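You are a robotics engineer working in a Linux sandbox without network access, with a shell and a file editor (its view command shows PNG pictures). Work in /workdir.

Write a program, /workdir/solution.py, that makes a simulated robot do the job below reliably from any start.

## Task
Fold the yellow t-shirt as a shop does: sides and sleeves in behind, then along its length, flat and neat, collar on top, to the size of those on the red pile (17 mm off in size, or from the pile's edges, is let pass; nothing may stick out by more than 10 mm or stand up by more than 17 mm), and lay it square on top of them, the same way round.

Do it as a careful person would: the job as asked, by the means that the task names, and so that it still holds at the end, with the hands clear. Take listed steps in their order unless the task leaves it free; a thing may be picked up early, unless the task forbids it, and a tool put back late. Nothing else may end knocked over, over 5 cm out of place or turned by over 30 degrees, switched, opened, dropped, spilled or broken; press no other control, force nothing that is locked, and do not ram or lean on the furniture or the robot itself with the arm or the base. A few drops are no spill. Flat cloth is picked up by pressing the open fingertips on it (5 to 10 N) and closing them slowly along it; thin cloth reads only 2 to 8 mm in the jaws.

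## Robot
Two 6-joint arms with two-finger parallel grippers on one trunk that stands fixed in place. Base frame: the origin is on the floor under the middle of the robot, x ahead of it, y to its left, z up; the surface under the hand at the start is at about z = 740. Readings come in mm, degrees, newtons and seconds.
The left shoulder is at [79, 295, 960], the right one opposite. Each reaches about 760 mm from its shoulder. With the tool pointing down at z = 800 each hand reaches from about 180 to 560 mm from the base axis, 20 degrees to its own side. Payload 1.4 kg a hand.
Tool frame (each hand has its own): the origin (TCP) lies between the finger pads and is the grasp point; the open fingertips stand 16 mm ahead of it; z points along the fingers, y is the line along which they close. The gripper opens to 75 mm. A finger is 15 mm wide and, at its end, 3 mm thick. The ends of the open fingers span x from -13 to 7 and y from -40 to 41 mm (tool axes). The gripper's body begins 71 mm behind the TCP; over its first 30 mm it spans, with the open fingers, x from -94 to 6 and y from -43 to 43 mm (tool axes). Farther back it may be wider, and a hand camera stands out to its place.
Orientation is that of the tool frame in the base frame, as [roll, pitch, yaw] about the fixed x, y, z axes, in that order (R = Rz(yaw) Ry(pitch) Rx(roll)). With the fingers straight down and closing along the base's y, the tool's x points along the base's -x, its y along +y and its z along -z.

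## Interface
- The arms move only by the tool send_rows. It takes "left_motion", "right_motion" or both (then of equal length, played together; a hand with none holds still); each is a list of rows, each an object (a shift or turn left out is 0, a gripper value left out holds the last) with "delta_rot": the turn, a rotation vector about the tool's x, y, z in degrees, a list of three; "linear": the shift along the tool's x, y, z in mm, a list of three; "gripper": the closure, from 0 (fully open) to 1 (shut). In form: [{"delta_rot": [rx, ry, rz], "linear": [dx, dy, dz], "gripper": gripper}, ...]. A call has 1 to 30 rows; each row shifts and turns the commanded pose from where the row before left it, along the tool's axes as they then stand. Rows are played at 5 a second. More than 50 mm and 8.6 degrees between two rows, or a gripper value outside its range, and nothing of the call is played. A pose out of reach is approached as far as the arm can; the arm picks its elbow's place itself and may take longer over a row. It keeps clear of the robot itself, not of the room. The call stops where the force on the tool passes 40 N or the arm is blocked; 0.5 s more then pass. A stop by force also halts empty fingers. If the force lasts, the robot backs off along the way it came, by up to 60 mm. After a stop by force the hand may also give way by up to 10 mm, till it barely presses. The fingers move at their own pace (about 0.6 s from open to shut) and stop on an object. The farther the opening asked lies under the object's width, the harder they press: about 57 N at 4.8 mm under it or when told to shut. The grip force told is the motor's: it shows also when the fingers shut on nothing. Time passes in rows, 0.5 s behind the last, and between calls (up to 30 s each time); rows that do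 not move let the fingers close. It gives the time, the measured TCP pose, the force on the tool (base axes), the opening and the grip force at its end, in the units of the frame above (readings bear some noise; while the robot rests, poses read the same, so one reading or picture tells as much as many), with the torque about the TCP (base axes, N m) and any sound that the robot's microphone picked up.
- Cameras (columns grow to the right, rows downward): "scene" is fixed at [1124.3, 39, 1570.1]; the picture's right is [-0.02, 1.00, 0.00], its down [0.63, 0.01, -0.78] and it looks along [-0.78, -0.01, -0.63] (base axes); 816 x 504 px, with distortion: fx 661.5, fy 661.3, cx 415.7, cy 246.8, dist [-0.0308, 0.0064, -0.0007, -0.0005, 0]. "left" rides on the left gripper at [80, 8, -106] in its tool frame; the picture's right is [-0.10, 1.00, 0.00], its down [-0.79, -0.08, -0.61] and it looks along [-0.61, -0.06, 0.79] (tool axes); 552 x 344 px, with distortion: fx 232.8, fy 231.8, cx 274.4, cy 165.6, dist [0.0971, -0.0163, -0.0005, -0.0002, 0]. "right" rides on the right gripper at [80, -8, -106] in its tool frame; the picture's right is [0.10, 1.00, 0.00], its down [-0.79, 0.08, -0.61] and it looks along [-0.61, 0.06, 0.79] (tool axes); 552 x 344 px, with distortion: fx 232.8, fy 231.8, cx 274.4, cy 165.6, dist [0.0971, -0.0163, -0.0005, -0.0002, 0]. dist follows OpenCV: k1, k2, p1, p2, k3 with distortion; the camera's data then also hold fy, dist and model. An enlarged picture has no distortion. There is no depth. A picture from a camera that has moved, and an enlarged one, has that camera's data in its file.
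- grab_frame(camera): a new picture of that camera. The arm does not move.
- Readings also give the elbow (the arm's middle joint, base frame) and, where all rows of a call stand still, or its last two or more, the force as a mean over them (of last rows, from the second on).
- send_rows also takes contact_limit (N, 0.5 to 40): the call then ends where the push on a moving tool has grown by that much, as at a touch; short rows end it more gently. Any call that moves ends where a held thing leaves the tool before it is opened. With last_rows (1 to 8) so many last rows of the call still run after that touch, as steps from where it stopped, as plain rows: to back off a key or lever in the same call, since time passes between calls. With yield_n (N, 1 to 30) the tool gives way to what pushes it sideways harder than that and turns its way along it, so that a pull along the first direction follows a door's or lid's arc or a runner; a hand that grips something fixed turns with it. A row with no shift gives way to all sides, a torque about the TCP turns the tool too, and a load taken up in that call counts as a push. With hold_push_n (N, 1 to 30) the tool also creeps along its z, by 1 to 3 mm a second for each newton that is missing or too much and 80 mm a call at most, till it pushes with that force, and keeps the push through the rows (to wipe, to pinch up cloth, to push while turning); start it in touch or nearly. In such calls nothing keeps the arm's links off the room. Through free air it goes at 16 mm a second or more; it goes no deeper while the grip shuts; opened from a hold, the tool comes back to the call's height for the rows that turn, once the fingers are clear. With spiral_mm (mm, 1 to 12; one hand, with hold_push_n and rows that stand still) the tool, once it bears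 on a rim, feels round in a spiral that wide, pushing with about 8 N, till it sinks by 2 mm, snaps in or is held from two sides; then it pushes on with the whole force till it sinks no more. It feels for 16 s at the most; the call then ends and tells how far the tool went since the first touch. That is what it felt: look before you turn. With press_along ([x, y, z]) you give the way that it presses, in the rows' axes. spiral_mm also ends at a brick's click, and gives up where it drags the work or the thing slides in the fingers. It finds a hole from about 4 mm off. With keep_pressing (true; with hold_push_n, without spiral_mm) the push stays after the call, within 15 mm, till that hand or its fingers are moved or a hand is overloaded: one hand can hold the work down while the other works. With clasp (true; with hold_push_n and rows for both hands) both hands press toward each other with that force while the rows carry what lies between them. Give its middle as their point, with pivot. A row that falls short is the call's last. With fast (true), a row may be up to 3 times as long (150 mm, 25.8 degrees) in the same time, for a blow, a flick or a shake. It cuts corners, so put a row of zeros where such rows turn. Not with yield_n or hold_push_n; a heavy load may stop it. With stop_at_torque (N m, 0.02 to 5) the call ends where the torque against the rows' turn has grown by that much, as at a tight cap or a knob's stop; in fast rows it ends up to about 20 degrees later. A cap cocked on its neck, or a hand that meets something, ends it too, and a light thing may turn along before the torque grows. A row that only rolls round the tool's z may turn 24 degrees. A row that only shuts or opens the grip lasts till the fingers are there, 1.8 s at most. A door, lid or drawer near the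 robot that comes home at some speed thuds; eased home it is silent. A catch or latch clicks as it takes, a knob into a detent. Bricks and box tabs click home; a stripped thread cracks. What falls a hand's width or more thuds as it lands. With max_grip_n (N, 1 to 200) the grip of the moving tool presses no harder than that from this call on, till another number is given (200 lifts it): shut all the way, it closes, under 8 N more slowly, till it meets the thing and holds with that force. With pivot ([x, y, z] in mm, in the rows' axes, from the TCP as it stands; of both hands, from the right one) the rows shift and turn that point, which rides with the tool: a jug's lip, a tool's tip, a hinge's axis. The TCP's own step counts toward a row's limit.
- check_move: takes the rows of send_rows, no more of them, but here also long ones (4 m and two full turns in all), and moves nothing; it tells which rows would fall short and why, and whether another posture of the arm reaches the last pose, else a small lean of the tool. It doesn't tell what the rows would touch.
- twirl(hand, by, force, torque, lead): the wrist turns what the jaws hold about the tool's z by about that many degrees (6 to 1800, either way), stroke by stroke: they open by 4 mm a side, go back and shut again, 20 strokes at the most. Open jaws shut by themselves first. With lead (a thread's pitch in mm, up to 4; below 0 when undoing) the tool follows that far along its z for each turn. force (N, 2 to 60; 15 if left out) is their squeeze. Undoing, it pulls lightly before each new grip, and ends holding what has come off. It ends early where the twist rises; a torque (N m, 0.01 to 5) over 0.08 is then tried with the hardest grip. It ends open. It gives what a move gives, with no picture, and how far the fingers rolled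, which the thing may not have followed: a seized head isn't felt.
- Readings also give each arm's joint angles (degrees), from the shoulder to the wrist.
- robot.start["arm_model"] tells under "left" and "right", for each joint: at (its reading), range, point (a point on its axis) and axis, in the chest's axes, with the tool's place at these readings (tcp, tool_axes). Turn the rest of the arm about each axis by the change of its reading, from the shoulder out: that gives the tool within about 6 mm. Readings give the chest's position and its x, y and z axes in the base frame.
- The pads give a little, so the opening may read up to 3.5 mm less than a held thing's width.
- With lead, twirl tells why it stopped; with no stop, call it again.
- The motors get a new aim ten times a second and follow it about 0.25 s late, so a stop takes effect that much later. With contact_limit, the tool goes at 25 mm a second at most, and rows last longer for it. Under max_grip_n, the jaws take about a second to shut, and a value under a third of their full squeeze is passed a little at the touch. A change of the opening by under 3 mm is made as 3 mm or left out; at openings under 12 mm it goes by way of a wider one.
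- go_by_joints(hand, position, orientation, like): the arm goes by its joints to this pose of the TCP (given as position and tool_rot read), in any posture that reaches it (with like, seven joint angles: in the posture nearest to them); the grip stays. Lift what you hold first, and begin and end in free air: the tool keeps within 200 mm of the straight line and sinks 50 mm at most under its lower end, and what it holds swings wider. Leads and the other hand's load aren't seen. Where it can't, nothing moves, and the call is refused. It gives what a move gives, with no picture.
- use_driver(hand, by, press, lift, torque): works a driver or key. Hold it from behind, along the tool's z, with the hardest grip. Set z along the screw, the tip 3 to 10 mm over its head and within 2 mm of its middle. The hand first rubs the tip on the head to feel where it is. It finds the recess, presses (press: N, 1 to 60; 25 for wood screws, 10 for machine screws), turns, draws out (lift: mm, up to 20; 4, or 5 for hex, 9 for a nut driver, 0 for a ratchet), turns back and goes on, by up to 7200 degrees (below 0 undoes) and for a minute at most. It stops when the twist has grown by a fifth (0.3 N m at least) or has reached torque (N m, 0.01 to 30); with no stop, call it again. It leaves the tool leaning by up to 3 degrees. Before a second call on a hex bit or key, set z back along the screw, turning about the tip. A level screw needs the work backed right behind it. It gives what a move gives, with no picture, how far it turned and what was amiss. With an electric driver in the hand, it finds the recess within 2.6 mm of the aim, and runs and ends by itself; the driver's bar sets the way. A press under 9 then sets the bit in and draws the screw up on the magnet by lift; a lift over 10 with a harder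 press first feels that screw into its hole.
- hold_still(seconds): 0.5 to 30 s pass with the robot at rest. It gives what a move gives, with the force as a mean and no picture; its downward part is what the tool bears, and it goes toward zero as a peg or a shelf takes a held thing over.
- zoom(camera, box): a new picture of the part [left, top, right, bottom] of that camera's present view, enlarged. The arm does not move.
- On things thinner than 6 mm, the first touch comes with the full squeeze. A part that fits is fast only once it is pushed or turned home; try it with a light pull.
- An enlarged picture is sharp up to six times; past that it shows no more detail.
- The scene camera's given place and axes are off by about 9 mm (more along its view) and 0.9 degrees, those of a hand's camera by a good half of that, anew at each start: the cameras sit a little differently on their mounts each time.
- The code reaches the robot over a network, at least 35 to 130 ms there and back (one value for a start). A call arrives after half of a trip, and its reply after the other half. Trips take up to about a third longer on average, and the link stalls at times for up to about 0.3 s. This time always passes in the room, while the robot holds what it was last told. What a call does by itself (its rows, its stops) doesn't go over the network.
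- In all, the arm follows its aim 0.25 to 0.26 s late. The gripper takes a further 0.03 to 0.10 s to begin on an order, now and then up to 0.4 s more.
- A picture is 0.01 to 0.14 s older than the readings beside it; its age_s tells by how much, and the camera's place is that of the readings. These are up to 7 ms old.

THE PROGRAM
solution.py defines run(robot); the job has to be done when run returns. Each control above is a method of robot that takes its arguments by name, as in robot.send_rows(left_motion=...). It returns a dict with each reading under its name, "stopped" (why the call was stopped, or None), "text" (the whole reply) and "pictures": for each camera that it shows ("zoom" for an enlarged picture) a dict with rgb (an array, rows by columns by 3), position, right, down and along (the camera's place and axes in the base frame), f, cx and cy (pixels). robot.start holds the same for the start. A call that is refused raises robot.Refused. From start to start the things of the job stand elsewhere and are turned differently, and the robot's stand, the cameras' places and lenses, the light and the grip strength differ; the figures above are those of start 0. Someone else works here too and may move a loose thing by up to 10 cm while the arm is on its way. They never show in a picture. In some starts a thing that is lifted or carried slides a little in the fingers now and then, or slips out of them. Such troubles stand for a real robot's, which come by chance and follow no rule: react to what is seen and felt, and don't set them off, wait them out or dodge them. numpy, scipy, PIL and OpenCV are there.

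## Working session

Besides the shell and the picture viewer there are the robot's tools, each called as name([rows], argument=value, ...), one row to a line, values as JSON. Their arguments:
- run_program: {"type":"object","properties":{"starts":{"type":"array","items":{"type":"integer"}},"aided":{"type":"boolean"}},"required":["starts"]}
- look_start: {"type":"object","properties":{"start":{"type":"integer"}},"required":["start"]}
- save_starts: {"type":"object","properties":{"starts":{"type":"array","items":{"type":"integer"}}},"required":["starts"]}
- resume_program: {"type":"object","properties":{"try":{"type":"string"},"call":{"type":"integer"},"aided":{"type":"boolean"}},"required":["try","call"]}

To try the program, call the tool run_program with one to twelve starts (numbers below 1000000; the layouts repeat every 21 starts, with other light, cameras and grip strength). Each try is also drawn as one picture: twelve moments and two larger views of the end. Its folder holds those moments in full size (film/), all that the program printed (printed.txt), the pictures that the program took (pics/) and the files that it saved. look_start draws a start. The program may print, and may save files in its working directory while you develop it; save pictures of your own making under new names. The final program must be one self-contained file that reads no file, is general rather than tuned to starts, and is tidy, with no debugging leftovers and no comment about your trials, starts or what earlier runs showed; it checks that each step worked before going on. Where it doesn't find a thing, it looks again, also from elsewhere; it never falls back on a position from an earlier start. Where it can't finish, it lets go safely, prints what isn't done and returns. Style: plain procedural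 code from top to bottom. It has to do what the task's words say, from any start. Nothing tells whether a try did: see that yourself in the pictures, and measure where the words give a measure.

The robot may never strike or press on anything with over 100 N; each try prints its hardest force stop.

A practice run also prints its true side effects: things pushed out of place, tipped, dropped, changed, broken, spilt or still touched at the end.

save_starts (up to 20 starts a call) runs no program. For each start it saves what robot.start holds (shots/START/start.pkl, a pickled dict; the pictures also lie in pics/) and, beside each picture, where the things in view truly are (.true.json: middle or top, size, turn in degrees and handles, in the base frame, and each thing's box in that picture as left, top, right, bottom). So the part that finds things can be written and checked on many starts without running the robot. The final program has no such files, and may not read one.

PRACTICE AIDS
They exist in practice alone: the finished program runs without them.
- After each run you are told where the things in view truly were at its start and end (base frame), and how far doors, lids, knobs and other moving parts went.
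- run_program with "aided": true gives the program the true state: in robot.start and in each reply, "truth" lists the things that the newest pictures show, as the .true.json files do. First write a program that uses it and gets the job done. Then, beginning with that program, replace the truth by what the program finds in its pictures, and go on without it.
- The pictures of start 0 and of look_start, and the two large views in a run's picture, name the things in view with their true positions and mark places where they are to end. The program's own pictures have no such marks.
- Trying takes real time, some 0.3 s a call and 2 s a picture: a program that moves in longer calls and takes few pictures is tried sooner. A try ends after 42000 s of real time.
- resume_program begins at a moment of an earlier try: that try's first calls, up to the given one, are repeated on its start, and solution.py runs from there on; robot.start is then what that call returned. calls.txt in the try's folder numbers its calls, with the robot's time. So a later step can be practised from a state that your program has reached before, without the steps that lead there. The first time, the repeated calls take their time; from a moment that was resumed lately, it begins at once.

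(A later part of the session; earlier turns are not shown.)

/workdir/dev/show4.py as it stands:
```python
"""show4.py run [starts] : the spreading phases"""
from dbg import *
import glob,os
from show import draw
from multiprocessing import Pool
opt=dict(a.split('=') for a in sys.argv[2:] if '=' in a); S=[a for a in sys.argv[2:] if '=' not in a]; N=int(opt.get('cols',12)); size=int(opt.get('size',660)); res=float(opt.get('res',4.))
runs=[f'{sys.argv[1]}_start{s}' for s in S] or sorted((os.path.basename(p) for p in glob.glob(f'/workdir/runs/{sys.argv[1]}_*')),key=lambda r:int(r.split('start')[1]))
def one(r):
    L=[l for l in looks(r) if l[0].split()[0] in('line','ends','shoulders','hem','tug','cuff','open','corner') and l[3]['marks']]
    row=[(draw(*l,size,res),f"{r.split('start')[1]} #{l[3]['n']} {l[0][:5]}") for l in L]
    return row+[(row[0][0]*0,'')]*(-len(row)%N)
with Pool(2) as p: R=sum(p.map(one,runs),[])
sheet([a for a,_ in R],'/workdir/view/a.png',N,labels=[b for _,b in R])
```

View /workdir/view/a.png

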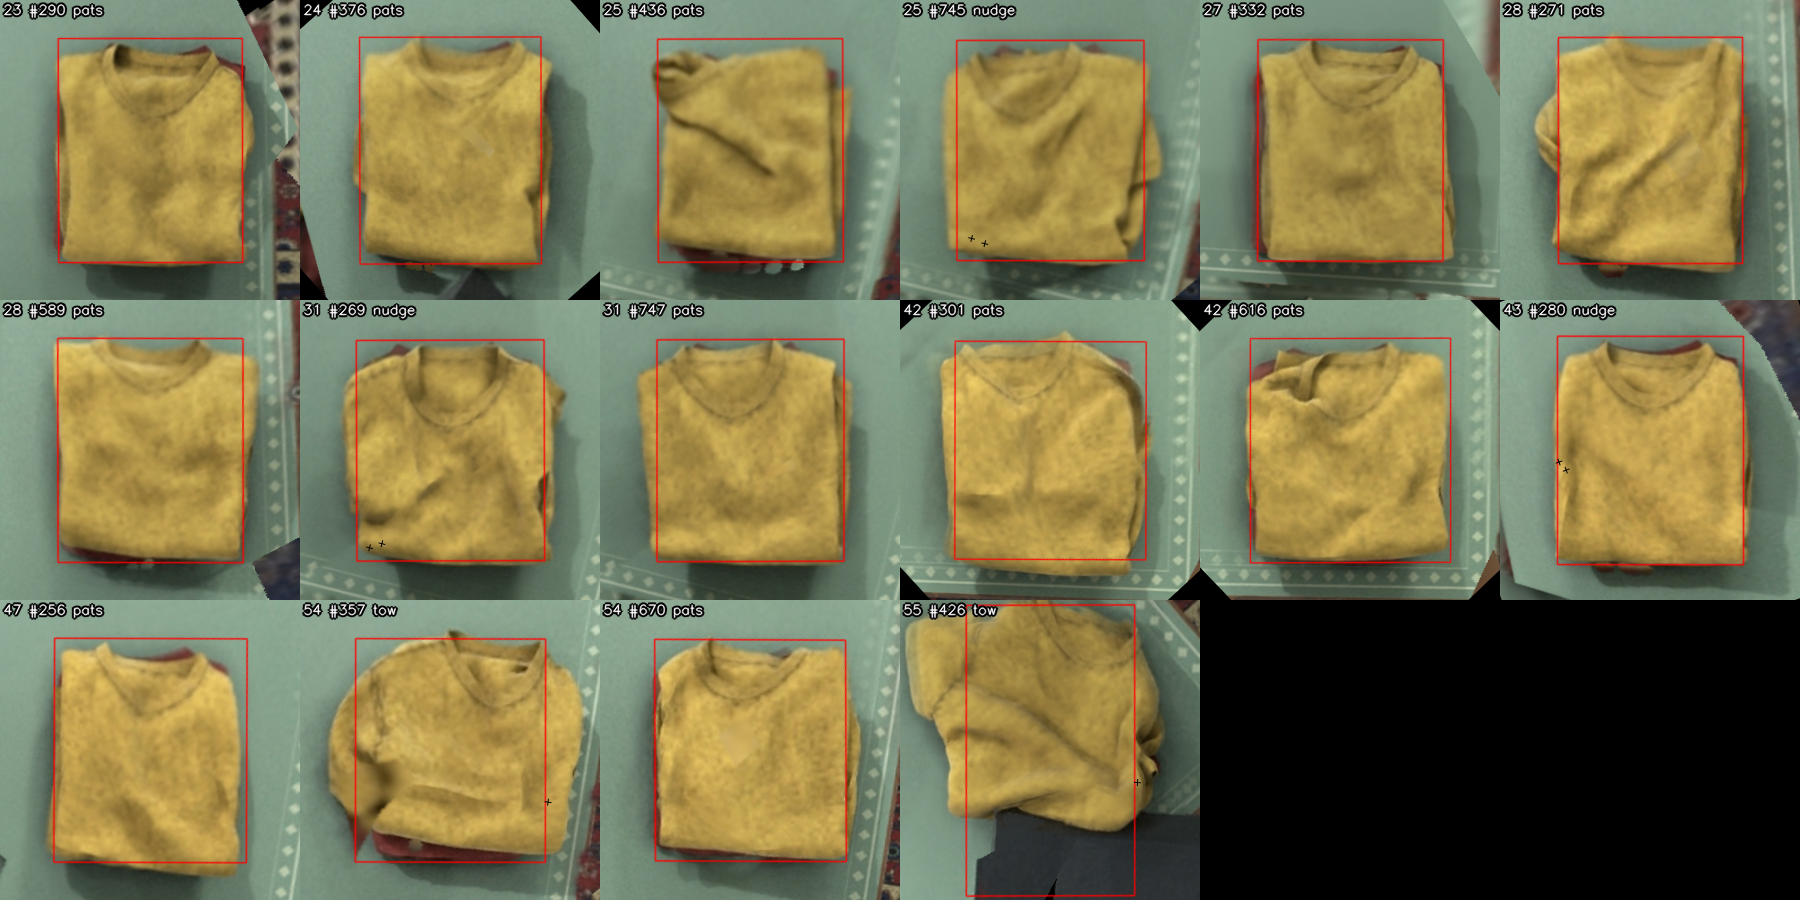

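```bash
cd /workdir/dev; cat parts/p4_spread.py; tail -22 ../runs/030_start35/printed.txt | cut -c1-260
```

```text
# ---------------------------------------------------------------- spreading the shirt

LONGEST_HANG = 520.0
TUG_GRIPS = mirrored([-10, 80])                          # on the shoulders, beside the collar


def way_up(first, top, level, hang, count=6):
    """Places through which a hand lifts cloth till it hangs free above `top`, and the share of the way."""
    share = np.linspace(0, 1, count + 1)
    heights = first[2] + 30 + (level + hang + 15 - first[2] - 30) * (1 - (1 - share) ** 1.3)
    return np.vstack([first, at_height(first[:2] + (top - first[:2]) * share[:, None] ** 1.3, heights)]), np.r_[0, share]


def way_down(lay, level, hang, run):
    """Places through which a hand lays hanging cloth out behind it; it draws the cloth at first and ends steeply."""
    share = np.array([0.87, 0.72, 0.56, 0.4, 0.26, 0.13, 0.05, 0])
    return at_height(lay[:2] - run * share[:, None] ** 1.35 * heading(lay[2]), level + 15 + hang * share)


def plan_draw_out(bot, grip, jaws, level):
    """The move that lifts the shirt at one grip and lays it out in a line, so that its lowest point trails."""
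    lays = all_poses(bot)
    lying = [[-x, y] for x in (120, 300, 470) for y in (-90, 90)]
    lays = lays[lying_room(bot, placed(lays, lying)).min(1) > -60]
    tops = moved(lays, -LONGEST_HANG)[:, :2]
    common = ease(lying_room(bot, placed(lays, lying)), off_platform(tops) - 30) + length(tops - grip) / 1500
    for ends in ([[0, 0], [-410, 40]], [[0, 0], [-480, -40]]):
        common += np.min([pinching_cost(bot, hands, lays, ends, None) for hands in (HANDS, HANDS[::-1])], 0) / 2
    options = []
    for hand in HANDS:
        cost = common + ease(laying_room(bot, hand, lays[:, :2]), pinching_room(bot, hand, grip[None]),
                             lifting_room(bot, hand, at_height(tops, bot.table_z + LONGEST_HANG + 15)))
        options += [(cost[i], hand, lays[i], tops[i]) for i in best_few(lays, cost, 3)]
    for _, hand, lay, top in sorted(options, key=lambda option: option[0]):
        track = np.vstack([way_up(at_height(grip, level), top, bot.table_z, LONGEST_HANG)[0],
                           way_down(lay, bot.table_z, LONGEST_HANG, LONGEST_HANG)])
        move = plan_move(bot, {hand: track}, {hand: jaws}, np.zeros(len(track)), (50, 1000))
        if move.strain < UNFIT - 3:
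            move.kind, move.lay, move.lying = "line", lay, to_table(lay, lying + [[20, 0], [-LONGEST_HANG, 0]])
            move.speeds = np.r_[150, [480] * 6, [400] * 5, [260] * 3]
            return move


def swing_to(hands, apart, lays, side):
    """How far the line between two hands turns, without their crossing, from the bearing `apart` to its place in each lay."""
    ahead = 90 * SIDE[hands[0]]
    return wrap(lays[..., 2] + 90 * side - ahead) - wrap(apart - ahead)


def laying_cost(bot, hands, lays, side, cloth):
    """How hard it is for two hands to lay hanging cloth out, the first hand ending on this side (1 left) of each lay."""
    ends, tops = (dict(zip(hands, np.moveaxis(placed(lays, mirrored([x, side * cloth.span / 2])), 1, 0))) for x in (0, -cloth.run))
    cost = ease(pair_room(bot, ends), pair_room(bot, tops))
    for hand in hands:
        cost += ease(710 - length(ends[hand] - bot.arms[hand].root[:2]), off_platform(ends[hand]) - 40, off_platform(tops[hand]) - 15,
                     lifting_room(bot, hand, at_height(tops[hand], bot.table_z + cloth.hang + 15)) + 10)
    return cost


def plan_lay(bot, hands, grips, jaws, lay, side, cloth):
    """The move that lifts cloth at two grips and lays it out."""
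    apart = grips[0] - grips[1]
    swing = swing_to(hands, bearing(apart), lay, side)
    up, share = way_up(at_height(grips.mean(0), bot.table_z), moved(lay, -cloth.run)[:2], bot.table_z, cloth.hang)
    middles = np.vstack([up, way_down(lay, bot.table_z, cloth.hang, cloth.run)])
    share = np.r_[share, np.ones(len(middles) - len(share))]
    spans = length(apart) + (cloth.span - length(apart)) * share
    halves = at_height(heading(bearing(apart) + swing * share) * spans[:, None] / 2, 0)
    move = plan_move(bot, dict(zip(hands, (middles + halves, middles - halves))), dict(zip(hands, jaws)), swing * share,
                     cloth.slack, dict.fromkeys(hands, np.r_[cloth.comb * heading(lay[2]), 0]))
    move.lay, move.speeds = lay, np.r_[150, [min(cloth.hang + 60, 380)] * (len(middles) - 5), [200] * 3]
    return move


def plan_spread(bot, kind, grips, jaws, cloth, lying, wanted):
    """The best move that lifts the shirt at two grips, stretches it and lays it out behind the hands; None if there is none.

    `lying` are points of the cloth in the frame of a lay in which the first grip ends on the left.
    `wanted(lays, side)` gives the further cost of each lay in which the first grip ends on that side.
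    """
    options = []
    for side in (1, -1):
        lays = all_poses(bot)
        rooms = lying_room(bot, placed(lays, np.vstack([lying * [1, side], mirrored([-cloth.run, 120])])))
        lays, rooms = lays[rooms.min(1) > -50], rooms[rooms.min(1) > -50]
        common = ease(rooms) + wanted(lays, side)
        for hands in (HANDS, HANDS[::-1]):
            cost = (common + laying_cost(bot, hands, lays, side, cloth) + pinching_cost(bot, hands, np.zeros((1, 3)), grips, None)
                    + 0.5 * (swing_to(hands, bearing(grips[0] - grips[1]), lays, side) / 120) ** 2)
            options += [(cost[i], hands, side, lays[i]) for i in best_few(lays, cost, 4)]
    best = None
    for cost, hands, side, lay in sorted(options, key=lambda option: option[0])[:8]:
        if best and best.cost < cost + 1.5:
            break
        move = plan_lay(bot, hands, grips, jaws, lay, side, cloth)
        move.kind, move.side, move.cost, move.lying = kind, side, cost + move.strain / 3, to_table(lay, lying * [1, side])
        if move.strain < UNFIT - 3 and (best is None or move.cost < best.cost):
            best = move
    return best


def regrip_cost(bot, poses, grips, jaws=None):
    return np.min([pinching_cost(bot, hands, poses, grips, jaws) for hands in (HANDS, HANDS[::-1])], 0)


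def plan_by_ends(bot, shirt, kind, ends, regrips):
    """Spread the shirt by two tips that lie far apart; it should then be easy to pinch at each pair of `regrips`."""
    grips, jaws = zip(*(grip_at_tip(shirt, end) for end in ends))
    cloth = SimpleNamespace(span=max(length(grips[0] - grips[1]) + 30, 450), hang=320, run=335, slack=(50, 70), comb=0)
    lying = np.vstack([mirrored(point) for point in ((10, 250), (-160, 200), (-310, 140))])

    def wanted(lays, side):
        return np.mean([np.minimum(regrip_cost(bot, lays, pair), 20) for pair in regrips], 0)

    return plan_spread(bot, kind, np.array(grips), jaws, cloth, lying, wanted)


def plan_from_line(bot, shirt, lay):
    """Spread a shirt that was laid in a line by its two ends; if one is a cuff, the shoulders come to trail."""
    along = from_table(lay, shirt.outline)[:, 0]
    ends = [tip_near(shirt, shirt.outline[i], 25) for i in (along.argmax(), along.argmin())]
    regrips = [np.multiply(pair, [1, side]) for pair in ([[-175, 165], [-280, -90]], [[-15, 205], [-230, 40]]) for side in (1, -1)]
    return np.ptp(along) > 360 and plan_by_ends(bot, shirt, "ends", ends, regrips)


def plan_from_ends(bot, shirt, lay):
    """Spread a shirt that was laid by two ends anew, by the tip that trailed and by one of them.

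    A notch between that tip and the nearer end is an armpit, so that the tip and the farther end are cuffs. Else it is the hem.
    """
    (x, y), blunt = from_table(lay, shirt.outline).T, 100 * cloth_around(shirt, 40)
    tips = [np.argmax(y + 0.3 * x - blunt), np.argmin(x + 1.5 * blunt), np.argmax(0.3 * x - y - blunt)]
    edges = [np.roll(shirt.outline, -first, 0)[:(last - first) % len(x) + 1] for first, last in zip(tips, tips[1:])]
    short, long = sorted(edges, key=lambda edge: length(edge[-1] - edge[0]))
    if from_table(np.r_[short[0], bearing(short[-1] - short[0])], short)[:, 1].mean() > 6:
        return plan_by_ends(bot, shirt, "cuffs", long[[0, -1]], [mirrored([-290, 130])])
    hem = hem_between(*short[[0, -1]])
    return hem is not None and plan_by_hem(bot, shirt, hem, None)


def shoulder_grips(shirt, pose, farthest):
    """Two places just inside the shoulders, as far from the collar as both run on unfolded, and that distance."""
    steps, facing = np.arange(7, farthest // 4 + 3), outward(shirt.outline, 4)
    runs = [(length(shirt.outline - to_table(pose, [0, side * 53])).argmin() + side * steps) % len(facing) for side in (1, -1)]
    unfolded = np.all([np.abs(side * wrap(facing[run] - pose[2]) - 33) < 32 for side, run in zip((1, -1), runs)], 0)
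    last = max(np.cumprod(unfolded).sum() - 3, 0)
    return np.array([shirt.outline[run[last]] - 14 * heading(facing[run[last]]) for run in runs]), 4.0 * steps[last]


def plan_by_shoulders(bot, shirt, pose, face_up):
    """Lay the shirt out flat by its shoulders, if possible face down and where it is easily folded."""
    grips, distance = shoulder_grips(shirt, pose, 80 if face_up else 124)
    x, y = -13 - 0.42 * distance, 47 + 0.9 * distance
    dev_say("shoulders at", x, y, from_table(pose, grips))  #DEV
    cloth = SimpleNamespace(span=max(2 * y, length(grips[0] - grips[1])) + 8, hang=SHIRT_LENGTH + x, run=SHIRT_LENGTH + x + 45,
                            slack=(35, 30), comb=25)

    def wanted(lays, side):
        if face_up != (side < 0):
            return 20 + regrip_cost(bot, lays, mirrored([0, 125]), 0)
        if face_up:
            return regrip_cost(bot, lays, mirrored(HEM_CORNER - [x - 13, 30])) + 0.3 * np.minimum(folding_cost(bot, moved(lays, -x)), 20)
        return folding_cost(bot, moved(lays, -x)) + 0.3 * np.minimum(regrip_cost(bot, lays, TUG_GRIPS - [x - 10, 0]), 10)

    move = plan_spread(bot, "shoulders", grips, [pose[2]] * 2, cloth, LYING_RIM - [x, 0], wanted)
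    if move:
        move.neck, move.face_up = moved(move.lay, -x)[:2], face_up != (move.side < 0)
    return move


def plan_by_hem(bot, shirt, pose, face_up):
    """Lay the shirt out by the corners of its hem: face down if its face is known, else with the shoulders in reach."""
    grips = grips_near(shirt, pose, mirrored(HEM_CORNER), 13)
    apart = length(grips[0] - grips[1])
    cloth = SimpleNamespace(span=np.clip(290, apart + 10, apart + 70), hang=415, run=450, slack=(45, 45), comb=25)
    lying = np.vstack([mirrored(point) for point in ((15, 155), (-130, 160), (-270, 220), (-350, 170), (-420, 60))])

    def wanted(lays, side):
        cost = regrip_cost(bot, lays, mirrored([-370, 125]), 0)
        return np.minimum(cost + 8, 0.7 * folding_cost(bot, moved(lays, -417, 0, 180))) if face_up == (side > 0) else cost + (8 if face_up is None else 20)

    move = plan_spread(bot, "hem", to_table(pose, grips), [pose[2]] * 2, cloth, lying, wanted)
    if move:
        move.neck, move.face_up = moved(move.lay, -415)[:2], None if face_up is None else face_up != (move.side > 0)
    return move


def plan_tug(bot, shirt, yoke):
    """The short pull beside the collar that draws a ridge out of the yoke of a shirt whose body lies flat; else None."""
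    pose = flat_pose(bot, shirt, yoke, HEM_RIM, 0)
    if pose is None or off_box(from_table(pose, yoke[:2]), np.array([-70, -40]), np.array([-7, 40])) > 0:
        return None
    grips = grips_near(shirt, yoke, TUG_GRIPS, 11)
    ends = to_table(pose, grips + [8, from_table(pose, yoke[:2])[1] / 2])
    move = plan_draw(bot, to_table(yoke, grips), ends, bot.table_z - 3, yoke[2], 0)
    move.kind, move.opening, move.lying, move.neck, move.face_up = "tug", 30.0, to_table(pose, LYING_RIM), pose[:2], False
    dev_say("tug? strain %.1f" % move.strain, from_table(pose, yoke[:2]))  #DEV
    return move if move.strain < 4 * EASY else None


def plan_line(bot, shirt, last):
    """The move that draws the shirt out by a cuff, or else by the sharpest tip that a hand can reach."""
    out_of_reach = np.maximum(25 - np.max([pinching_room(bot, hand, shirt.outline) for hand in HANDS], 0), 0)
    cost = cloth_around(shirt, 40) + out_of_reach / 100
    if last and last.kind == "line":
        cost += 0.001 * from_table(last.lay, shirt.outline)[:, 0]
    else:
        cuff = to_table(match_rim(shirt, CUFF_RIM)[0], HALF_SHIRT[5:7])
        cost += 0.004 * length(shirt.outline[:, None] - cuff).min(1)
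    return plan_draw_out(bot, *grip_at_tip(shirt, shirt.outline[cost.argmin()]), bot.table_z)


def plan_off_pile(bot, shirt):
    """The move that takes the shirt off the pile, if most of it lies there; else None."""
    if np.mean(off_pile(bot, shirt.points) < 0) < 0.6:
        return None
    rim = np.maximum(off_pile(bot, shirt.points), map_value(shirt.distance, shirt.points))
    distance = np.min([length(shirt.points - bot.arms[hand].root[:2]) for hand in HANDS], 0)
    cost = 5 * np.maximum(rim + 35, 0) + 3 * np.maximum(distance - 630, 0) + length(from_table(bot.pile.pose, shirt.points) - [100, 90])
    return plan_draw_out(bot, shirt.points[cost.argmin()], bot.pile.pose[2], bot.pile.top)


def flat_pose(bot, shirt, pose, part, leeway):
    """The pose of a shirt near the given one if this part of its body and shoulders lies flat, as far as it is on the table; else None."""
    part = part & ((table_room(bot, to_table(pose, SHIRT_RIM)) > 5) | HEM_RIM)
    pose, _ = match_rim(shirt, BODY_RIM & part, pose[2] + np.arange(-36, 37, 3.0))
    gaps = rim_gaps(shirt, pose)[0]
    dev_say("flat?", pose, "gaps body %.0f yoke %.0f" % (gaps[part & BODY_RIM].max(), gaps[part & (RIM_X > -30)].max(initial=-99)))  #DEV
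    return pose if gaps[part & (BODY_RIM | (RIM_X > -30))].max() < 15 + leeway else None


def sleeve_tip(shirt, pose, side):
    """The middle of the outermost part of a sleeve, in the shirt's frame."""
    x, y = from_table(pose, shirt.points).T * [[1], [side]]
    reach = np.max(y, where=x > -270, initial=0)
    return np.array([np.mean(x[(x > -270) & (y > reach - 35)]), side * reach])


def ready_pose(bot, shirt, yoke, leeway):
    """The pose of a shirt, with its neck at `yoke`, that lies flat enough to be folded; else None."""
    pose = flat_pose(bot, shirt, yoke, True, leeway)
    if pose is None or length(pose[:2] - yoke[:2]) > 22 + leeway:
        return None
    dev_say("sleeves", [sleeve_tip(shirt, pose, side) for side in (1, -1)], "neck", from_table(pose, yoke[:2]))  #DEV
    return pose if min(side * sleeve_tip(shirt, pose, side)[1] for side in (1, -1)) > 172 - 2 * leeway else None


def plan_next_lay(bot, shirt, yoke, hem, face_up, moves):
    """The better of the lays by the shoulders and by the hem, after these kinds of moves; None if neither can be done."""
    lays = [yoke is not None and moves.count("shoulders") < 3 and plan_by_shoulders(bot, shirt, yoke, face_up),
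            hem is not None and moves.count("hem") < 3 and plan_by_hem(bot, shirt, hem, face_up)]
    return min(filter(None, lays), default=None,
               key=lambda lay: lay.cost + 3 * (lay.kind == "hem") + 8 * (moves[-1:] == [lay.kind] and not face_up))


def spread(bot):
    """Work on the shirt till it lies flat and face down; gives it and its pose."""
    shirt, last, moves = find_shirt(bot, None, 8), None, []
    while bot.reply["time_s"] < PATIENCE:
        move, kind = plan_off_pile(bot, shirt), last and last.kind
        if not move and len(shirt.points) * CELL ** 2 > 65000:
            yoke, hem, face_up = find_yoke(shirt, last and last.neck), find_hem(shirt), last and last.face_up
            if yoke is None and hem is not None and table_room(bot, hem[:2]) < 10 and has_chest(shirt, hem):
                yoke = hem
            if yoke is not None:
                face_up = shows_front(bot, shirt, yoke, bot.table_z + 3)
            if yoke is not None and not face_up:
                move = moves.count("tug") < 3 and moves[-2:] != ["tug"] * 2 and plan_tug(bot, shirt, yoke)
                pose = None if move else ready_pose(bot, shirt, yoke, 1.5 * max(len(moves) - 4, 0))
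                if pose is not None:
                    return shirt, pose
            if hem is None and kind in ("shoulders", "cuffs"):
                hem = trailing_hem(shirt, last.lay)
            move = move or plan_next_lay(bot, shirt, yoke, hem, face_up, moves)
        if not move and kind in ("line", "ends"):
            move = (plan_from_line if kind == "line" else plan_from_ends)(bot, shirt, last.lay)
        move = move or plan_line(bot, shirt, last)
        if not move:
            raise GiveUp("the shirt is not spread out: no hand can lift it")
        last = move if carry_out(bot, move) else None
        moves = [] if move.kind == "line" else moves + [move.kind]
        shirt = find_shirt(bot, move.lying if last else np.vstack([move.lying, shirt.outline[::20]]))
    raise GiveUp("the shirt is not spread out")
flat? [ 357.8  333.6 -209.2] gaps body 42 yoke -99
flat? [ 359.2  334.2 -209.4] gaps body 64 yoke 68
shoulders at -46.6 119.0 [[-55.2 108.9]
 [-69.3 -92.9]]
MOVE shoulders strain 0.9 cost 22.0 [420.  320.  138.3] right [407.9 192.8 743.9]->[338.2 228.2 754.9] jaws [153.1 151.7] lean [35. 30.] left [511.7 366.4 741.1]->[501.8 411.8 754.9] jaws [153.1 135.7] lean [10.  0.] 
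  #86 send_rows t=117.0 real=13/1699 L [512.7, 372.9, 885.9] F[-5.9, -2.1, -0.6] w35.3 R [409.8, 182.6, 881.6] F[-4.3, -7.5, -1.0] w35.7 
  #87 send_rows t=120.1 real=103/1803 L [516.7, 372.7, 762.8] F[-0.7, -0.3, 5.6] w2.4 R [404.2, 180.3, 759.0] F[1.0, 0.5, 6.9] w2.8 
   got right [-0.2 -5.9 -3.4] w2.8 left [ 2.7 -0.2 -1.1] w2.4 
  #88 send_rows t=126.4 real=211/2014 L [500.8, 415.5, 777.2] F[-5.6, -3.2, 1.3] w2.4 R [344.4, 222.3, 781.5] F[-5.6, -7.8, 0.9] w2.8 
   laid right [9.3 0.7 6.6] w2.8 left [-4.6 -7.7  3. ] w2.4 
  #90 send_rows t=128.7 real=62/2084 L [485.6, 437.5, 912.9] F[-2.1, -0.1, -1.0] w32.2 R [301.5, 197.5, 920.1] F[2.8, 6.8, 1.7] w31.8 
  #91 send_rows t=131.1 real=7/2091 L [391.1, 281.0, 1293.9] F[0.0, -0.6, 2.2] w74.9 R [529.8, -136.7, 1185.7] F[-4.0, -1.5, -5.8] w74.9 
  #95 send_rows t=136.0 real=11/2107 L [476.0, 364.5, 1059.2] F[3.0, -0.7, 2.6] w74.9 R [241.7, -88.8, 1121.1] F[-1.8, 0.8, -3.1] w74.9 
LOOK #97 after shoulders t=35min area 113740 views 5 {'centre': [530.0, 219.0, 761.0], 'top_z': 791.0} 
neck? 3.02 [668.3  53.4 -32.9]
one side? 0.50 [445.7 385.6 122.5]
hem? 0.55 [374.4 381.1 138.9]
hem, one side? 0.72 [375.2 382.1 138.8]
Not done: the shirt is not spread out: no hand can lift it
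  #98 send_rows t=149.8 real=29/2150 L [215.6, 514.7, 1089.9] F[-0.5, -1.6, -3.0] w74.9 R [199.3, -493.6, 1079.6] F[0.4, -2.4, 2.8] w74.9 
END cpu 27.632621191 min 35.83180288076401
                                                                                                                                                                                                                                                                    
```

```bash
cd /workdir/dev; cat t_map.py; sed -i "s/('line','ends','shoulders','hem','tug','cuff','open','corner')/('line','ends','shoulders','hem','tug','cuffs','open','corner')/" show4.py; timeout 500 ./py show4.py 030 35 55 54 42 cols=13 res=4.6
```

```text
from t_feas import *
ims=[];lab=[]
for s in map(int,sys.argv[1:]):
    bot=fake(s); g=top_grid(np.array([430.,0]),1500,3)[100:400]; im=np.full(g.shape[:2]+(3,),255,'u1')
    im[table_room(bot,g)>0]=200
    L,R=[pinching_room(bot,h,g)>0 for h in HANDS]; im[L]=(150,200,255); im[R]=(255,220,150); im[L&R]=(120,220,120)
    im[off_pile(bot,g)<0]=(220,40,40); im[off_platform(g)<0]=90
    P=lambda p:top_px(p,np.array([430.,0]),1500,3)-[0,100]
    cv2.line(im,tuple(P(bot.pile.pose[:2]).tolist()),tuple(P(to_table(bot.pile.pose,[110,0])).tolist()),(0,0,0),2)
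    cv2.circle(im,tuple(P(np.array(lay[s]['yellow'][:2])).tolist()),30,(200,180,0),2)
    ims.append(im); lab.append(f'{s} {bot.pile.pose}')
sheet(ims,'/workdir/view/a.png',3,labels=lab)
```

View /workdir/view/a.png

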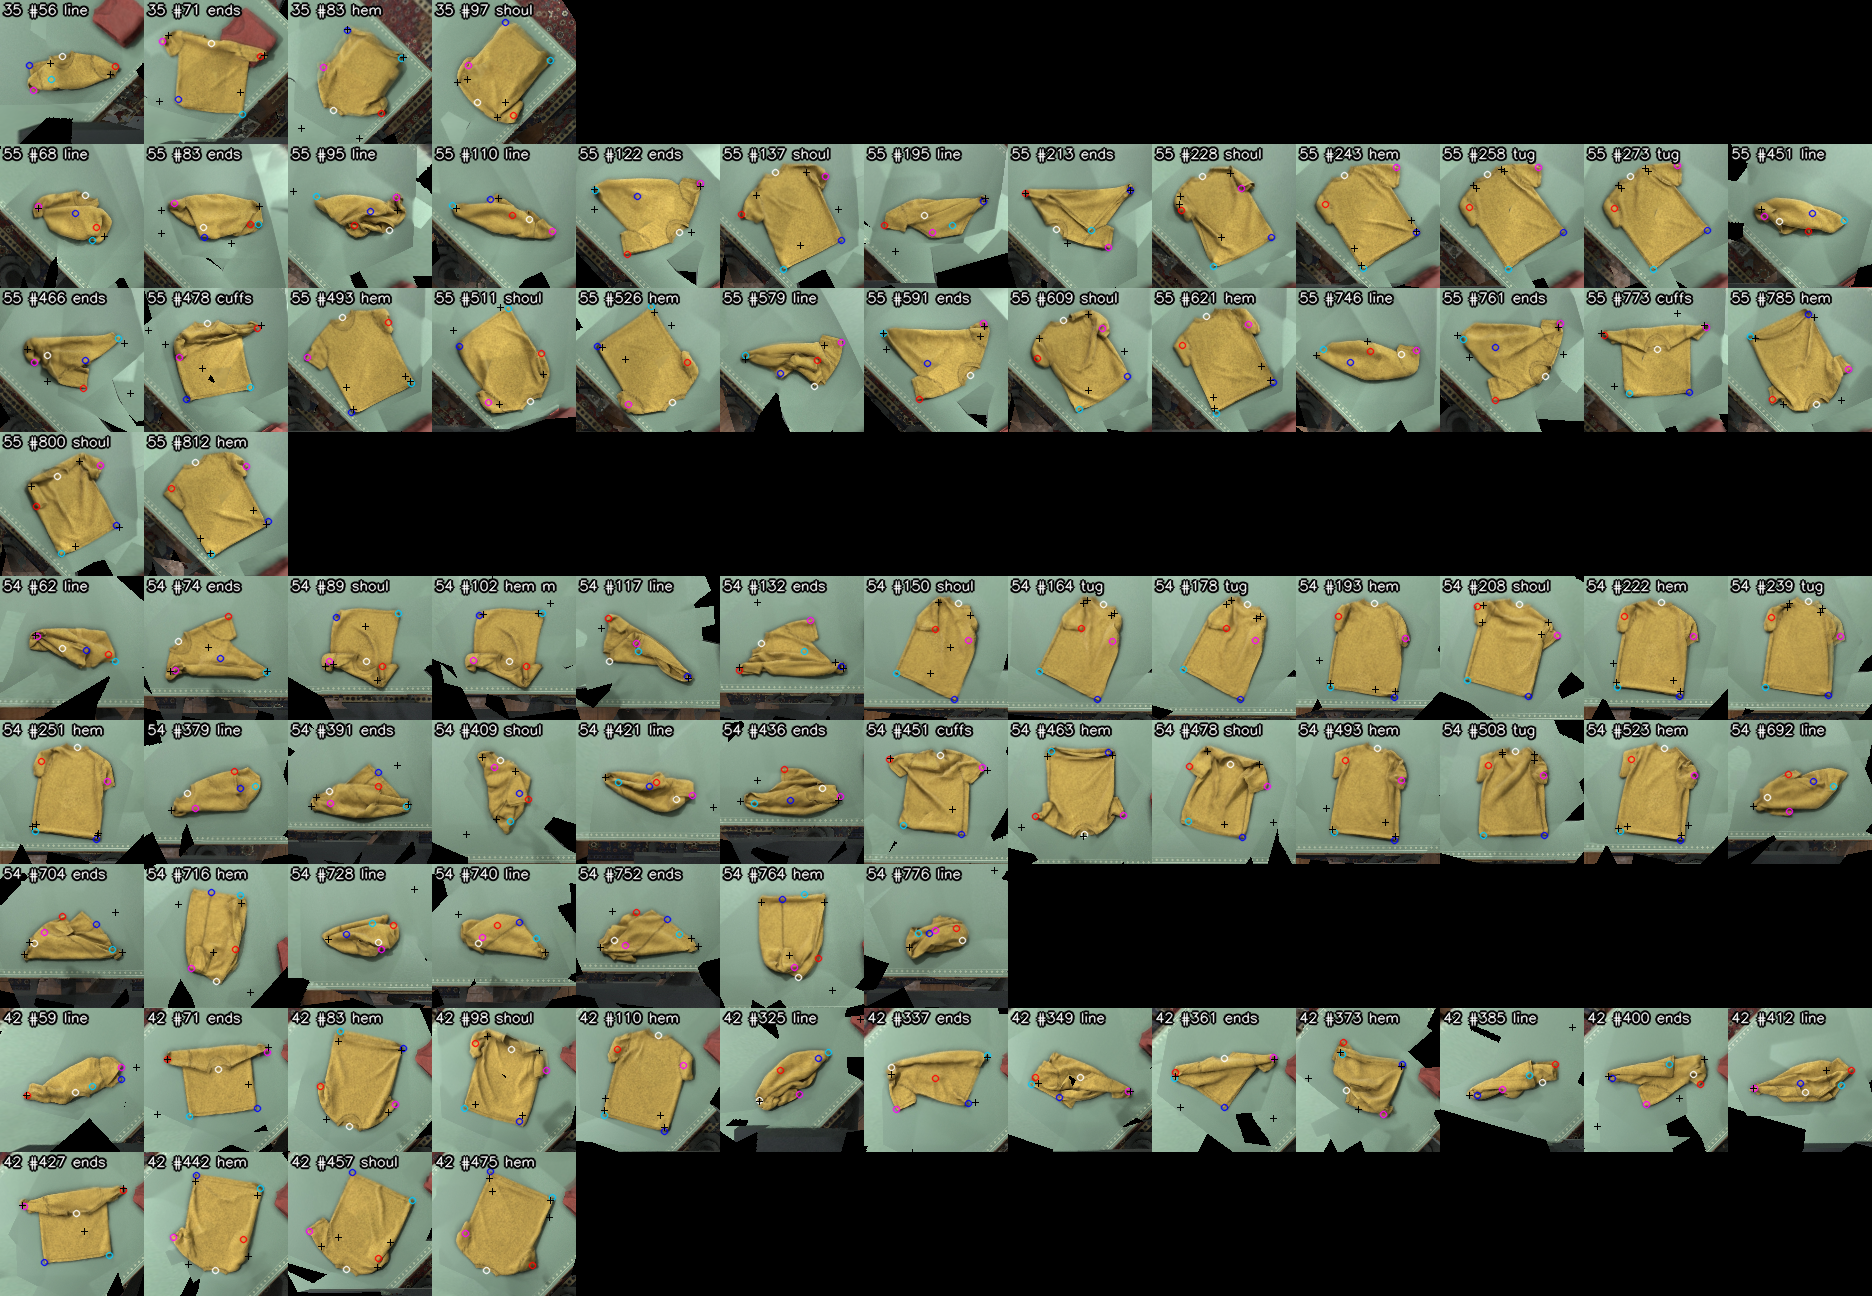

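```bash
cd /workdir/dev; ./py t_map.py 14 16 17 13 19 11; cat t_feas.py; cat mock.py
```

```text
from dbg import *
import pickle
lay=pickle.load(open('/workdir/dev/layouts.pkl','rb'))
def fake(s):
    t=lay[s]['red'][0] if lay[s]['red'] else dict(centre=[720,-101],yaw=-45)
    return SimpleNamespace(arms=AS_TOLD,table=lay[s]['table'],table_z=740.,fold_back=True,pile=SimpleNamespace(pose=np.r_[t['centre'][:2],t['yaw']+90.],size=np.array([224.5,186]),top=782.))
def blob(tips):
    p=np.zeros(MAP_SHAPE,'u1'); cv2.fillPoly(p,[np.round((np.array(tips)-MAP_ORIGIN)/CELL)[:,::-1].astype(np.int32)],1); return shape_of(p>0)
def show(n,m): print(f' {n}:',None if m is None else f'{getattr(m,"lay","")} c{getattr(m,"cost",0):.1f} s{m.strain:.1f}',end=';')
if __name__=='__main__':
  for s in map(int,sys.argv[1:]):
    bot=fake(s); t=time.time(); print(s,end=' ')
    m=plan_draw_out(bot,(np.array(lay[s]['yellow'][:2],float),0.)); show('draw',m)
    if not m: print(); continue
    o=to_table(m.lay,[[15,0],[-200,90],[-480,0],[-200,-90]]); m=plan_by_ends(bot,blob(o),o[[0,2]]); show('ends',m)
    if not m: print(); continue
    o=to_table(m.lay,np.array([[0,255],[0,-255],[-300,-125]])*[1,m.side])
    for face in (True,False):
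      for bot.fold_back in (True,False):
        h=plan_by_side(bot,blob(o),o[[2,1]],1,face); show(f'\n     side up={face} back={bot.fold_back}',h)
        if h and face==(h.side==1):
            pose=h.pose; print(' pose',pose,end='')
            for sg in ([h.side] if h.folds else [1,-1]):
                show('sl',plan_pull(bot,[(to_table(pose,CUFF_GRIP*[1,sg]),pose[2]+90)],[to_table(pose,[-143,-17*sg])]))
            show('len',plan_pull(bot,[(to_table(pose,[-416,0]),pose[2])],[to_table(pose,[-40,0])]))
            show('len2',plan_pull(bot,[(to_table(pose,[-416,y]),pose[2]) for y in(68,-68)],[to_table(pose,[-40,y]) for y in (68,-68)]))
            show('carry',plan_onto_pile(bot,np.r_[to_table(pose,[-222,0]),pose[2]],True,np.r_[to_table(bot.pile.pose,[-110,0]),bot.pile.pose[2]]))
    print('  t',round(time.time()-t),flush=True)
"""Kinematic mock: the cloth does what is meant."""
import sys,io,contextlib,os; os.environ['OPENBLAS_NUM_THREADS']='1'
import lib
from lib import *
from t_feas import fake,blob,lay as LAY
S=pickle.load(open('/workdir/dev/setA.pkl','rb'))
diag=shape_of(np.unpackbits(S[45]['patch']).reshape(MAP_SHAPE)>0).outline
a,b=diag[diag[:,1].argmax()],diag[diag[:,1].argmin()]
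DIAG=from_table(np.r_[(a+b)/2,bearing(a-b)+90],diag)   # cuff at +y
class Robot:
    Refused=RuntimeError; truth=[]; n=0
    def __init__(s):
        s.pose={h:tip_pose(AS_TOLD[h],PARKED) for h in HANDS}; s.pose={h:(t+T@TIP_TO_TCP,T) for h,(t,T) in s.pose.items()}; s.w=dict.fromkeys(HANDS,75.); s.gap=1e3; s.low=1e3; s.rows=0; s.calls=0
    def note(s,*a,**k): pass
    def reply(s):
        d=dict(stopped=None,text='',time_s=s.rows*0.2+s.calls*0.6)
        for h,(p,T) in s.pose.items(): d[h+'_position']=p; d[h+'_tool_rot']=Rotation.from_matrix(T).as_euler('xyz',degrees=True); d[h+'_gripper_width']=s.w[h]
        return d
    def send_rows(s,fast=False,**k):
        s.calls+=1
        for i in range(len(next(iter(k.values())))):
            for key,rows in k.items():
                h=key[:-7]; p,T=s.pose[h]; r=rows[i]; s.pose[h]=p+T@r['linear'],T@twist(r['delta_rot'])
                assert length(np.array(r['linear']))<=(150 if fast else 50) and length(np.array(r['delta_rot']))<=(25.8 if fast else 8.6)
                if 'gripper' in r: s.w[h]=max(3,75*(1-r['gripper']))
            B=[arm_balls(AS_TOLD[h],read_joints(s.reply(),h)) for h in HANDS]; g=room_between(*B); l=min(room_around(x,740) for x in B); s.rows+=1
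            who='<'.join(f.name for f in traceback.extract_stack()[-4:-2][::-1])+f'[{i}]'
            if l<-12 and 'let_go' in who: print('LOW',l,i,[(read_joints(s.reply(),h),tip_pose(AS_TOLD[h],read_joints(s.reply(),h))[0]) for h in HANDS])
            if g<s.gap: s.gap,s.gw=g,who
            if l<s.low and 'pinch' not in who: s.low,s.lw=l,who+('P' if min(room_around(x,0) for x in B)<=l else 'T')
        return s.reply()
def one(start,face):
    bot=fake(start); bot.robot=R=Robot(); bot.reply=R.reply(); bot.aim={h:PARKED.copy() for h in HANDS}; bot.aim_lost=set(); lib.DEV.peeks=False
    lib.onto_line=lambda bot,marks,*a:{h:np.zeros(3) for h in marks}
    W=SimpleNamespace(poly=np.array(LAY[start]['yellow'][:2])+110*heading(np.arange(0,360,40.)),face=face,pose=None,log=[],pat=0,tug=TUG)
    LO={h:lookouts(h) for h in HANDS}; rng=np.random.default_rng(start)
    def find_shirt(bot,near=None,height=3):
        travel(bot,{h:LO[h][rng.integers(2000)] for h in HANDS},75); return blob(W.poly)
    lib.find_shirt=find_shirt; lib.survey=lambda b:0; lib.find_pile=lambda b:0; lib.shows_front=lambda b,s,p,l:W.face; lib.whole_thickness=lambda b,seen,c,l:seen; lib.heights_of=lambda b,p,q:np.array([[*to_table(q,[100,20]),45.]]*30 if not W.pat else np.zeros((0,3))); lib.faults_of=lambda *a:[]; lib.dev_heights=lambda *a:0
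    def log(kind,move):
        if len(W.log)>17: raise GiveUp('long')
        W.log.append(f"{kind}{'' if W.pose is None else '@%.0f'%wrap(W.pose[2])}:{move.strain:.0f}"+(f'!gap{R.gap:.0f}:{R.gw}' if R.gap<19 else '')+(f'!low{R.low:.0f}:{R.lw}' if R.low<-3 else '')); R.gap=R.low=1e3
    def carry(bot,move):
        CARRY(bot,move); tips=[tip_pose(bot.arms[h],p[[0,-3]])[0][:,:2] for h,p in move.paths.items()]; k=move.kind
        if k=='line': W.poly=to_table(move.lay,[[15,0],[-200,70],[-480,0],[-200,-70]]); W.pose=None
        if k in('ends','shoulders'): side=np.sign(from_table(move.lay,tips[0][1])[1])
        if k=='ends': W.poly=to_table(move.lay,DIAG*[1,side])
        if k=='shoulders': W.pose=moved(move.lay,50+rng.normal()*5,rng.normal()*5,rng.normal()*2); W.own=SHIRT_CORNERS.copy(); W.face=W.face==(side>0)
        if k=='shoulders' and W.tug and not W.face: W.own[:,0]-=30*(W.own[:,0]>-80); W.tug-=1
        if k=='tug': W.own=SHIRT_CORNERS.copy()
        if k=='side': sd=np.sign(from_table(W.pose,tips[0][0])[1]); W.own=np.vstack([between(a,b,30) for a,b in zip(W.own,np.roll(W.own,-1,0))])[::3 if len(W.own)<50 else 30]; W.own=W.own[sd*W.own[:,1]<94]; i=np.argmax(length(W.own-np.roll(W.own,1,0))); W.own=np.insert(W.own,i,[[-20,94],[-430,94]] if sd>0 else [[-430,-94],[-20,-94]],0)
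        if k=='length': W.pose=pack_after(bot,moved(W.pose,-215)); W.own=corners_of(bot.pile.size)
        if k=='tow': k+='(%.0f,%.0f,%.0f)'%(*from_table(bot.pile.pose,W.pose[:2]),wrap(W.pose[2]-bot.pile.pose[2])); W.pose=moved(bot.pile.pose,*rng.normal(size=3)*[9,9,4])
        if k=='nudge': W.pose=bot.pile.pose
        if W.pose is not None: W.poly=to_table(W.pose,W.own)
        log(k,move); return True
    def sl(bot,move):
        SLIDE(bot,move); W.pose=np.r_[move.goal[:2]+(W.pose[:2]-W.cur[:2])@turn(2,move.goal[2]-W.cur[2])[:2,:2].T,move.goal[2]+W.pose[2]-W.cur[2]]; W.poly=to_table(W.pose,W.own); log('SLIDE',move)
    def mw(bot,shirt,pose,*a): W.cur=pose; return MW(bot,shirt,pose,*a)
    lib.carry_out=carry; lib.slide=sl; lib.make_way=mw
    def pat_(bot,*a):
        PAT(bot,*a); W.pat+=1; log('pat',SimpleNamespace(strain=0))
    lib.pat=pat_
    def spoilt(bot,r):
        if r: raise GiveUp('spoilt '+str(r))
    lib.dev_spoilt=spoilt; t=time.process_time()
    try: lib.do_job(bot)
    except GiveUp as e: W.log.append('FAIL '+str(e))
    except Exception: W.log.append('ERR '+traceback.format_exc())
    return f"{start} {'up' if face else 'dn'} {time.process_time()-t:.0f}s T{R.reply()['time_s']:.0f} "+' '.join(W.log)
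CARRY,SLIDE,MW,PAT=lib.carry_out,lib.slide,lib.make_way,lib.pat; TUG=int(os.environ.get('TUG',0))
def quiet(a):
    with contextlib.redirect_stdout(io.StringIO()) as f: r=one(*a)
    open(f'/tmp/mock_{a[0]}_{a[1]}.txt','w').write(f.getvalue()); return r
if __name__=='__main__':
    from multiprocessing import Pool
    jobs=[(int(a.rstrip('ud')),f) for a in sys.argv[1:] for f in {'u':[True],'d':[False]}.get(a[-1],[True,False])]
    with Pool(2) as p:
        for r in p.imap(quiet,jobs): print(r,flush=True)
```

View /workdir/view/a.png

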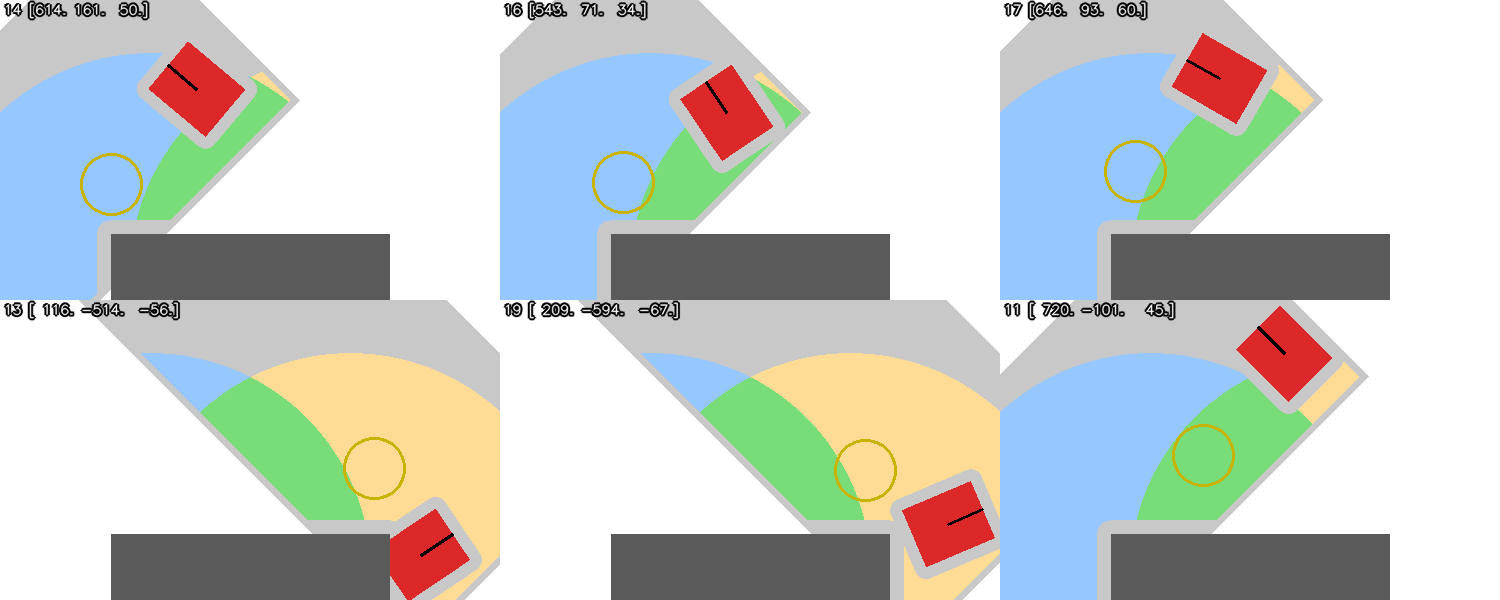

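```bash
cd /workdir/dev; for s in 23 24 25 27 28 31 35 42 43 47 54 55; do grep -h "^PILE" ../runs/030_start$s/printed.txt | sed "s/^/$s /" | cut -c1-150; done; grep -n "PLATFORM =" -A1 parts/*.py; sed -n '/^def look_around/,$p' parts/p2_sight.py | head -5; grep -n "^def " parts/p2_sight.py parts/p2z_shape.py | cut -d: -f3- | tr '\n' ' ' | sed 's/def //g'
```

```text
23 PILE [ 423.2 -256.3   -2.6] [226.1 182.8] []
23 PILE [ 424.6 -257.8   -0.7] [223.9 184.1] [([426.0, -261.0, 771.0], -92.0)]
24 PILE [ 268.3 -495.2  -41.6] [225.4 183.2] [([268.0, -499.0, 771.0], -131.0), ([272.0, -495.0, 750.0], -133.0)]
24 PILE [ 266.3 -494.3  -41.6] [226.8 181.2] [([268.0, -499.0, 771.0], -131.0), ([272.0, -495.0, 750.0], -133.0)]
25 PILE [ 438.4 -296.5   12.7] [224.9 186.7] [([441.0, -298.0, 771.0], -76.0), ([439.0, -289.0, 750.0], -79.0)]
25 PILE [ 437.1 -295.9   13.3] [223.5 185.3] []
25 PILE [ 438.  -296.    13.6] [220.  186.7] [([441.0, -298.0, 771.0], -76.0)]
27 PILE [ 403.1 -259.4    2.6] [219.3 182.2] [([405.0, -262.0, 771.0], -87.0)]
27 PILE [ 402.4 -260.7    3.5] [220.7 184.8] [([405.0, -262.0, 771.0], -87.0)]
28 PILE [ 453.3 -358.    -2.5] [233.3 185.1] [([458.0, -360.0, 771.0], -92.0)]
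28 PILE [ 453.8 -358.4   -2.6] [225.8 184.7] []
28 PILE [ 453.8 -358.3   -2.4] [223.6 184.7] []
31 PILE [ 398.1 -306.2   14.5] [220.4 188.4] [([399.0, -309.0, 771.0], -76.0), ([397.0, -300.0, 750.0], -78.0)]
31 PILE [ 397.2 -307.5   14. ] [220.7 187.6] [([399.0, -309.0, 771.0], -76.0), ([397.0, -300.0, 750.0], -78.0)]
31 PILE [ 396.8 -307.8   14.4] [222.1 187.2] []
35 PILE [612.5 160.2  48.3] [224.6 183.6] [([614.0, 161.0, 771.0], -40.0), ([610.0, 165.0, 750.0], -43.0)]
42 PILE [ 625.4 -181.9   44.2] [224.  188.2] [([627.0, -184.0, 771.0], -46.0), ([625.0, -184.0, 750.0], -48.0)]
42 PILE [ 626.8 -187.2   47.3] [218.3 191.5] [([627.0, -184.0, 771.0], -46.0), ([625.0, -184.0, 750.0], -48.0)]
42 PILE [ 629.5 -188.3   46.2] [224.7 200.3] [([631.0, -192.0, 771.0], -41.0), ([625.0, -185.0, 750.0], -48.0)]
43 PILE [ 485.  -372.2  -19.5] [228.2 185.4] []
43 PILE [ 486.  -373.8  -19.7] [228.8 185.2] [([493.0, -376.0, 771.0], -109.0), ([491.0, -370.0, 750.0], -112.0)]
47 PILE [ 522.3 -509.4    9.9] [221.8 189.3] [([522.0, -508.0, 771.0], -80.0), ([521.0, -499.0, 750.0], -82.0)]
47 PILE [ 521.  -506.9    9.5] [224.  192.7] [([522.0, -508.0, 771.0], -80.0), ([521.0, -499.0, 750.0], -82.0)]
54 PILE [ 461.6 -402.     7.4] [225.3 189.2] []
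54 PILE [ 461.3 -400.6    8.3] [223.5 190.6] []
54 PILE [ 460.8 -401.4    8.4] [221.2 191.2] []
55 PILE [ 109.5 -498.6  -80.5] [275.  178.3] [([116.0, -514.0, 771.0], -146.0), ([114.0, -513.0, 750.0], -149.0)]
55 PILE [ 111.9 -492.9  -86.1] [290.3 167.9] [([116.0, -514.0, 771.0], -146.0), ([114.0, -513.0, 750.0], -149.0)]
55 PILE [ 115.5 -500.   -85.3] [281.2 167.9] [([116.0, -514.0, 771.0], -146.0), ([114.0, -513.0, 750.0], -149.0)]
parts/p1_arm.py:10:PLATFORM = np.array([[-60.0, -420, 833], [180, 420, 893]])
parts/p1_arm.py-11-# Balls that cover a gripper and its camera: place from the tip in tool axes, and radius.
gripper_mask(hand, shut=False): tints(rgb): colour_cast(rgb): colour_masks(rgb, cast): rays(lens, pixels): pixels_of(lens, points): on_level(place, directions, z): told_pose(picture): table_rim(lens, table, hidden): fingertip_pixels(bot, hand): whole_view(bot, camera, picture): snap(bot, camera): camera_pose(bot, view, arm=None): rim_on_table(bot, view): rim_sides(bot, view): guess_table(bot): rim_misfit(place, axes, rim, sides, table, table_z): calibrate(bot, tolerances): set_errors(bot, errors): settle_view(bot, view): table_room(bot, points): wake(robot): survey(bot): map_points(cells): map_value(layer, points): lookouts(hand): sight_quality(bot, hand, postures, points): look_at(bot, points, views, hands=HANDS): seen_at(bot, view, layer, points): colour_map(bot, views, colour, z): outline_of(patch): shape_of(patch): find_patch(bot, colour, z, near, name): outward(outline, reach): rim_gaps(shirt, pose): settle_pose(shirt, pose, points): match_rim(shirt, part, angles=np.arange(0, 360, 3.0)): has_chest(shirt, pose): find_neck(shirt): find_yoke(shirt, expected): find_hem(shirt): hem_between(left, right): trailing_hem(shirt, lay): cloth_around(shirt, radius):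 tip_near(shirt, place, reach): grip_at_tip(shirt, tip): grips_near(shirt, pose, points, inset): measure_folded(shape, angle): whole_thickness(bot, seen, colour, level): seams_ahead(bot, pile, pose): find_pile(bot): find_shirt(bot, near=None, height=3): close_up(bot, grid): shows_front(bot, shirt, pose, level, aside=15, faintest=0.042): 
```

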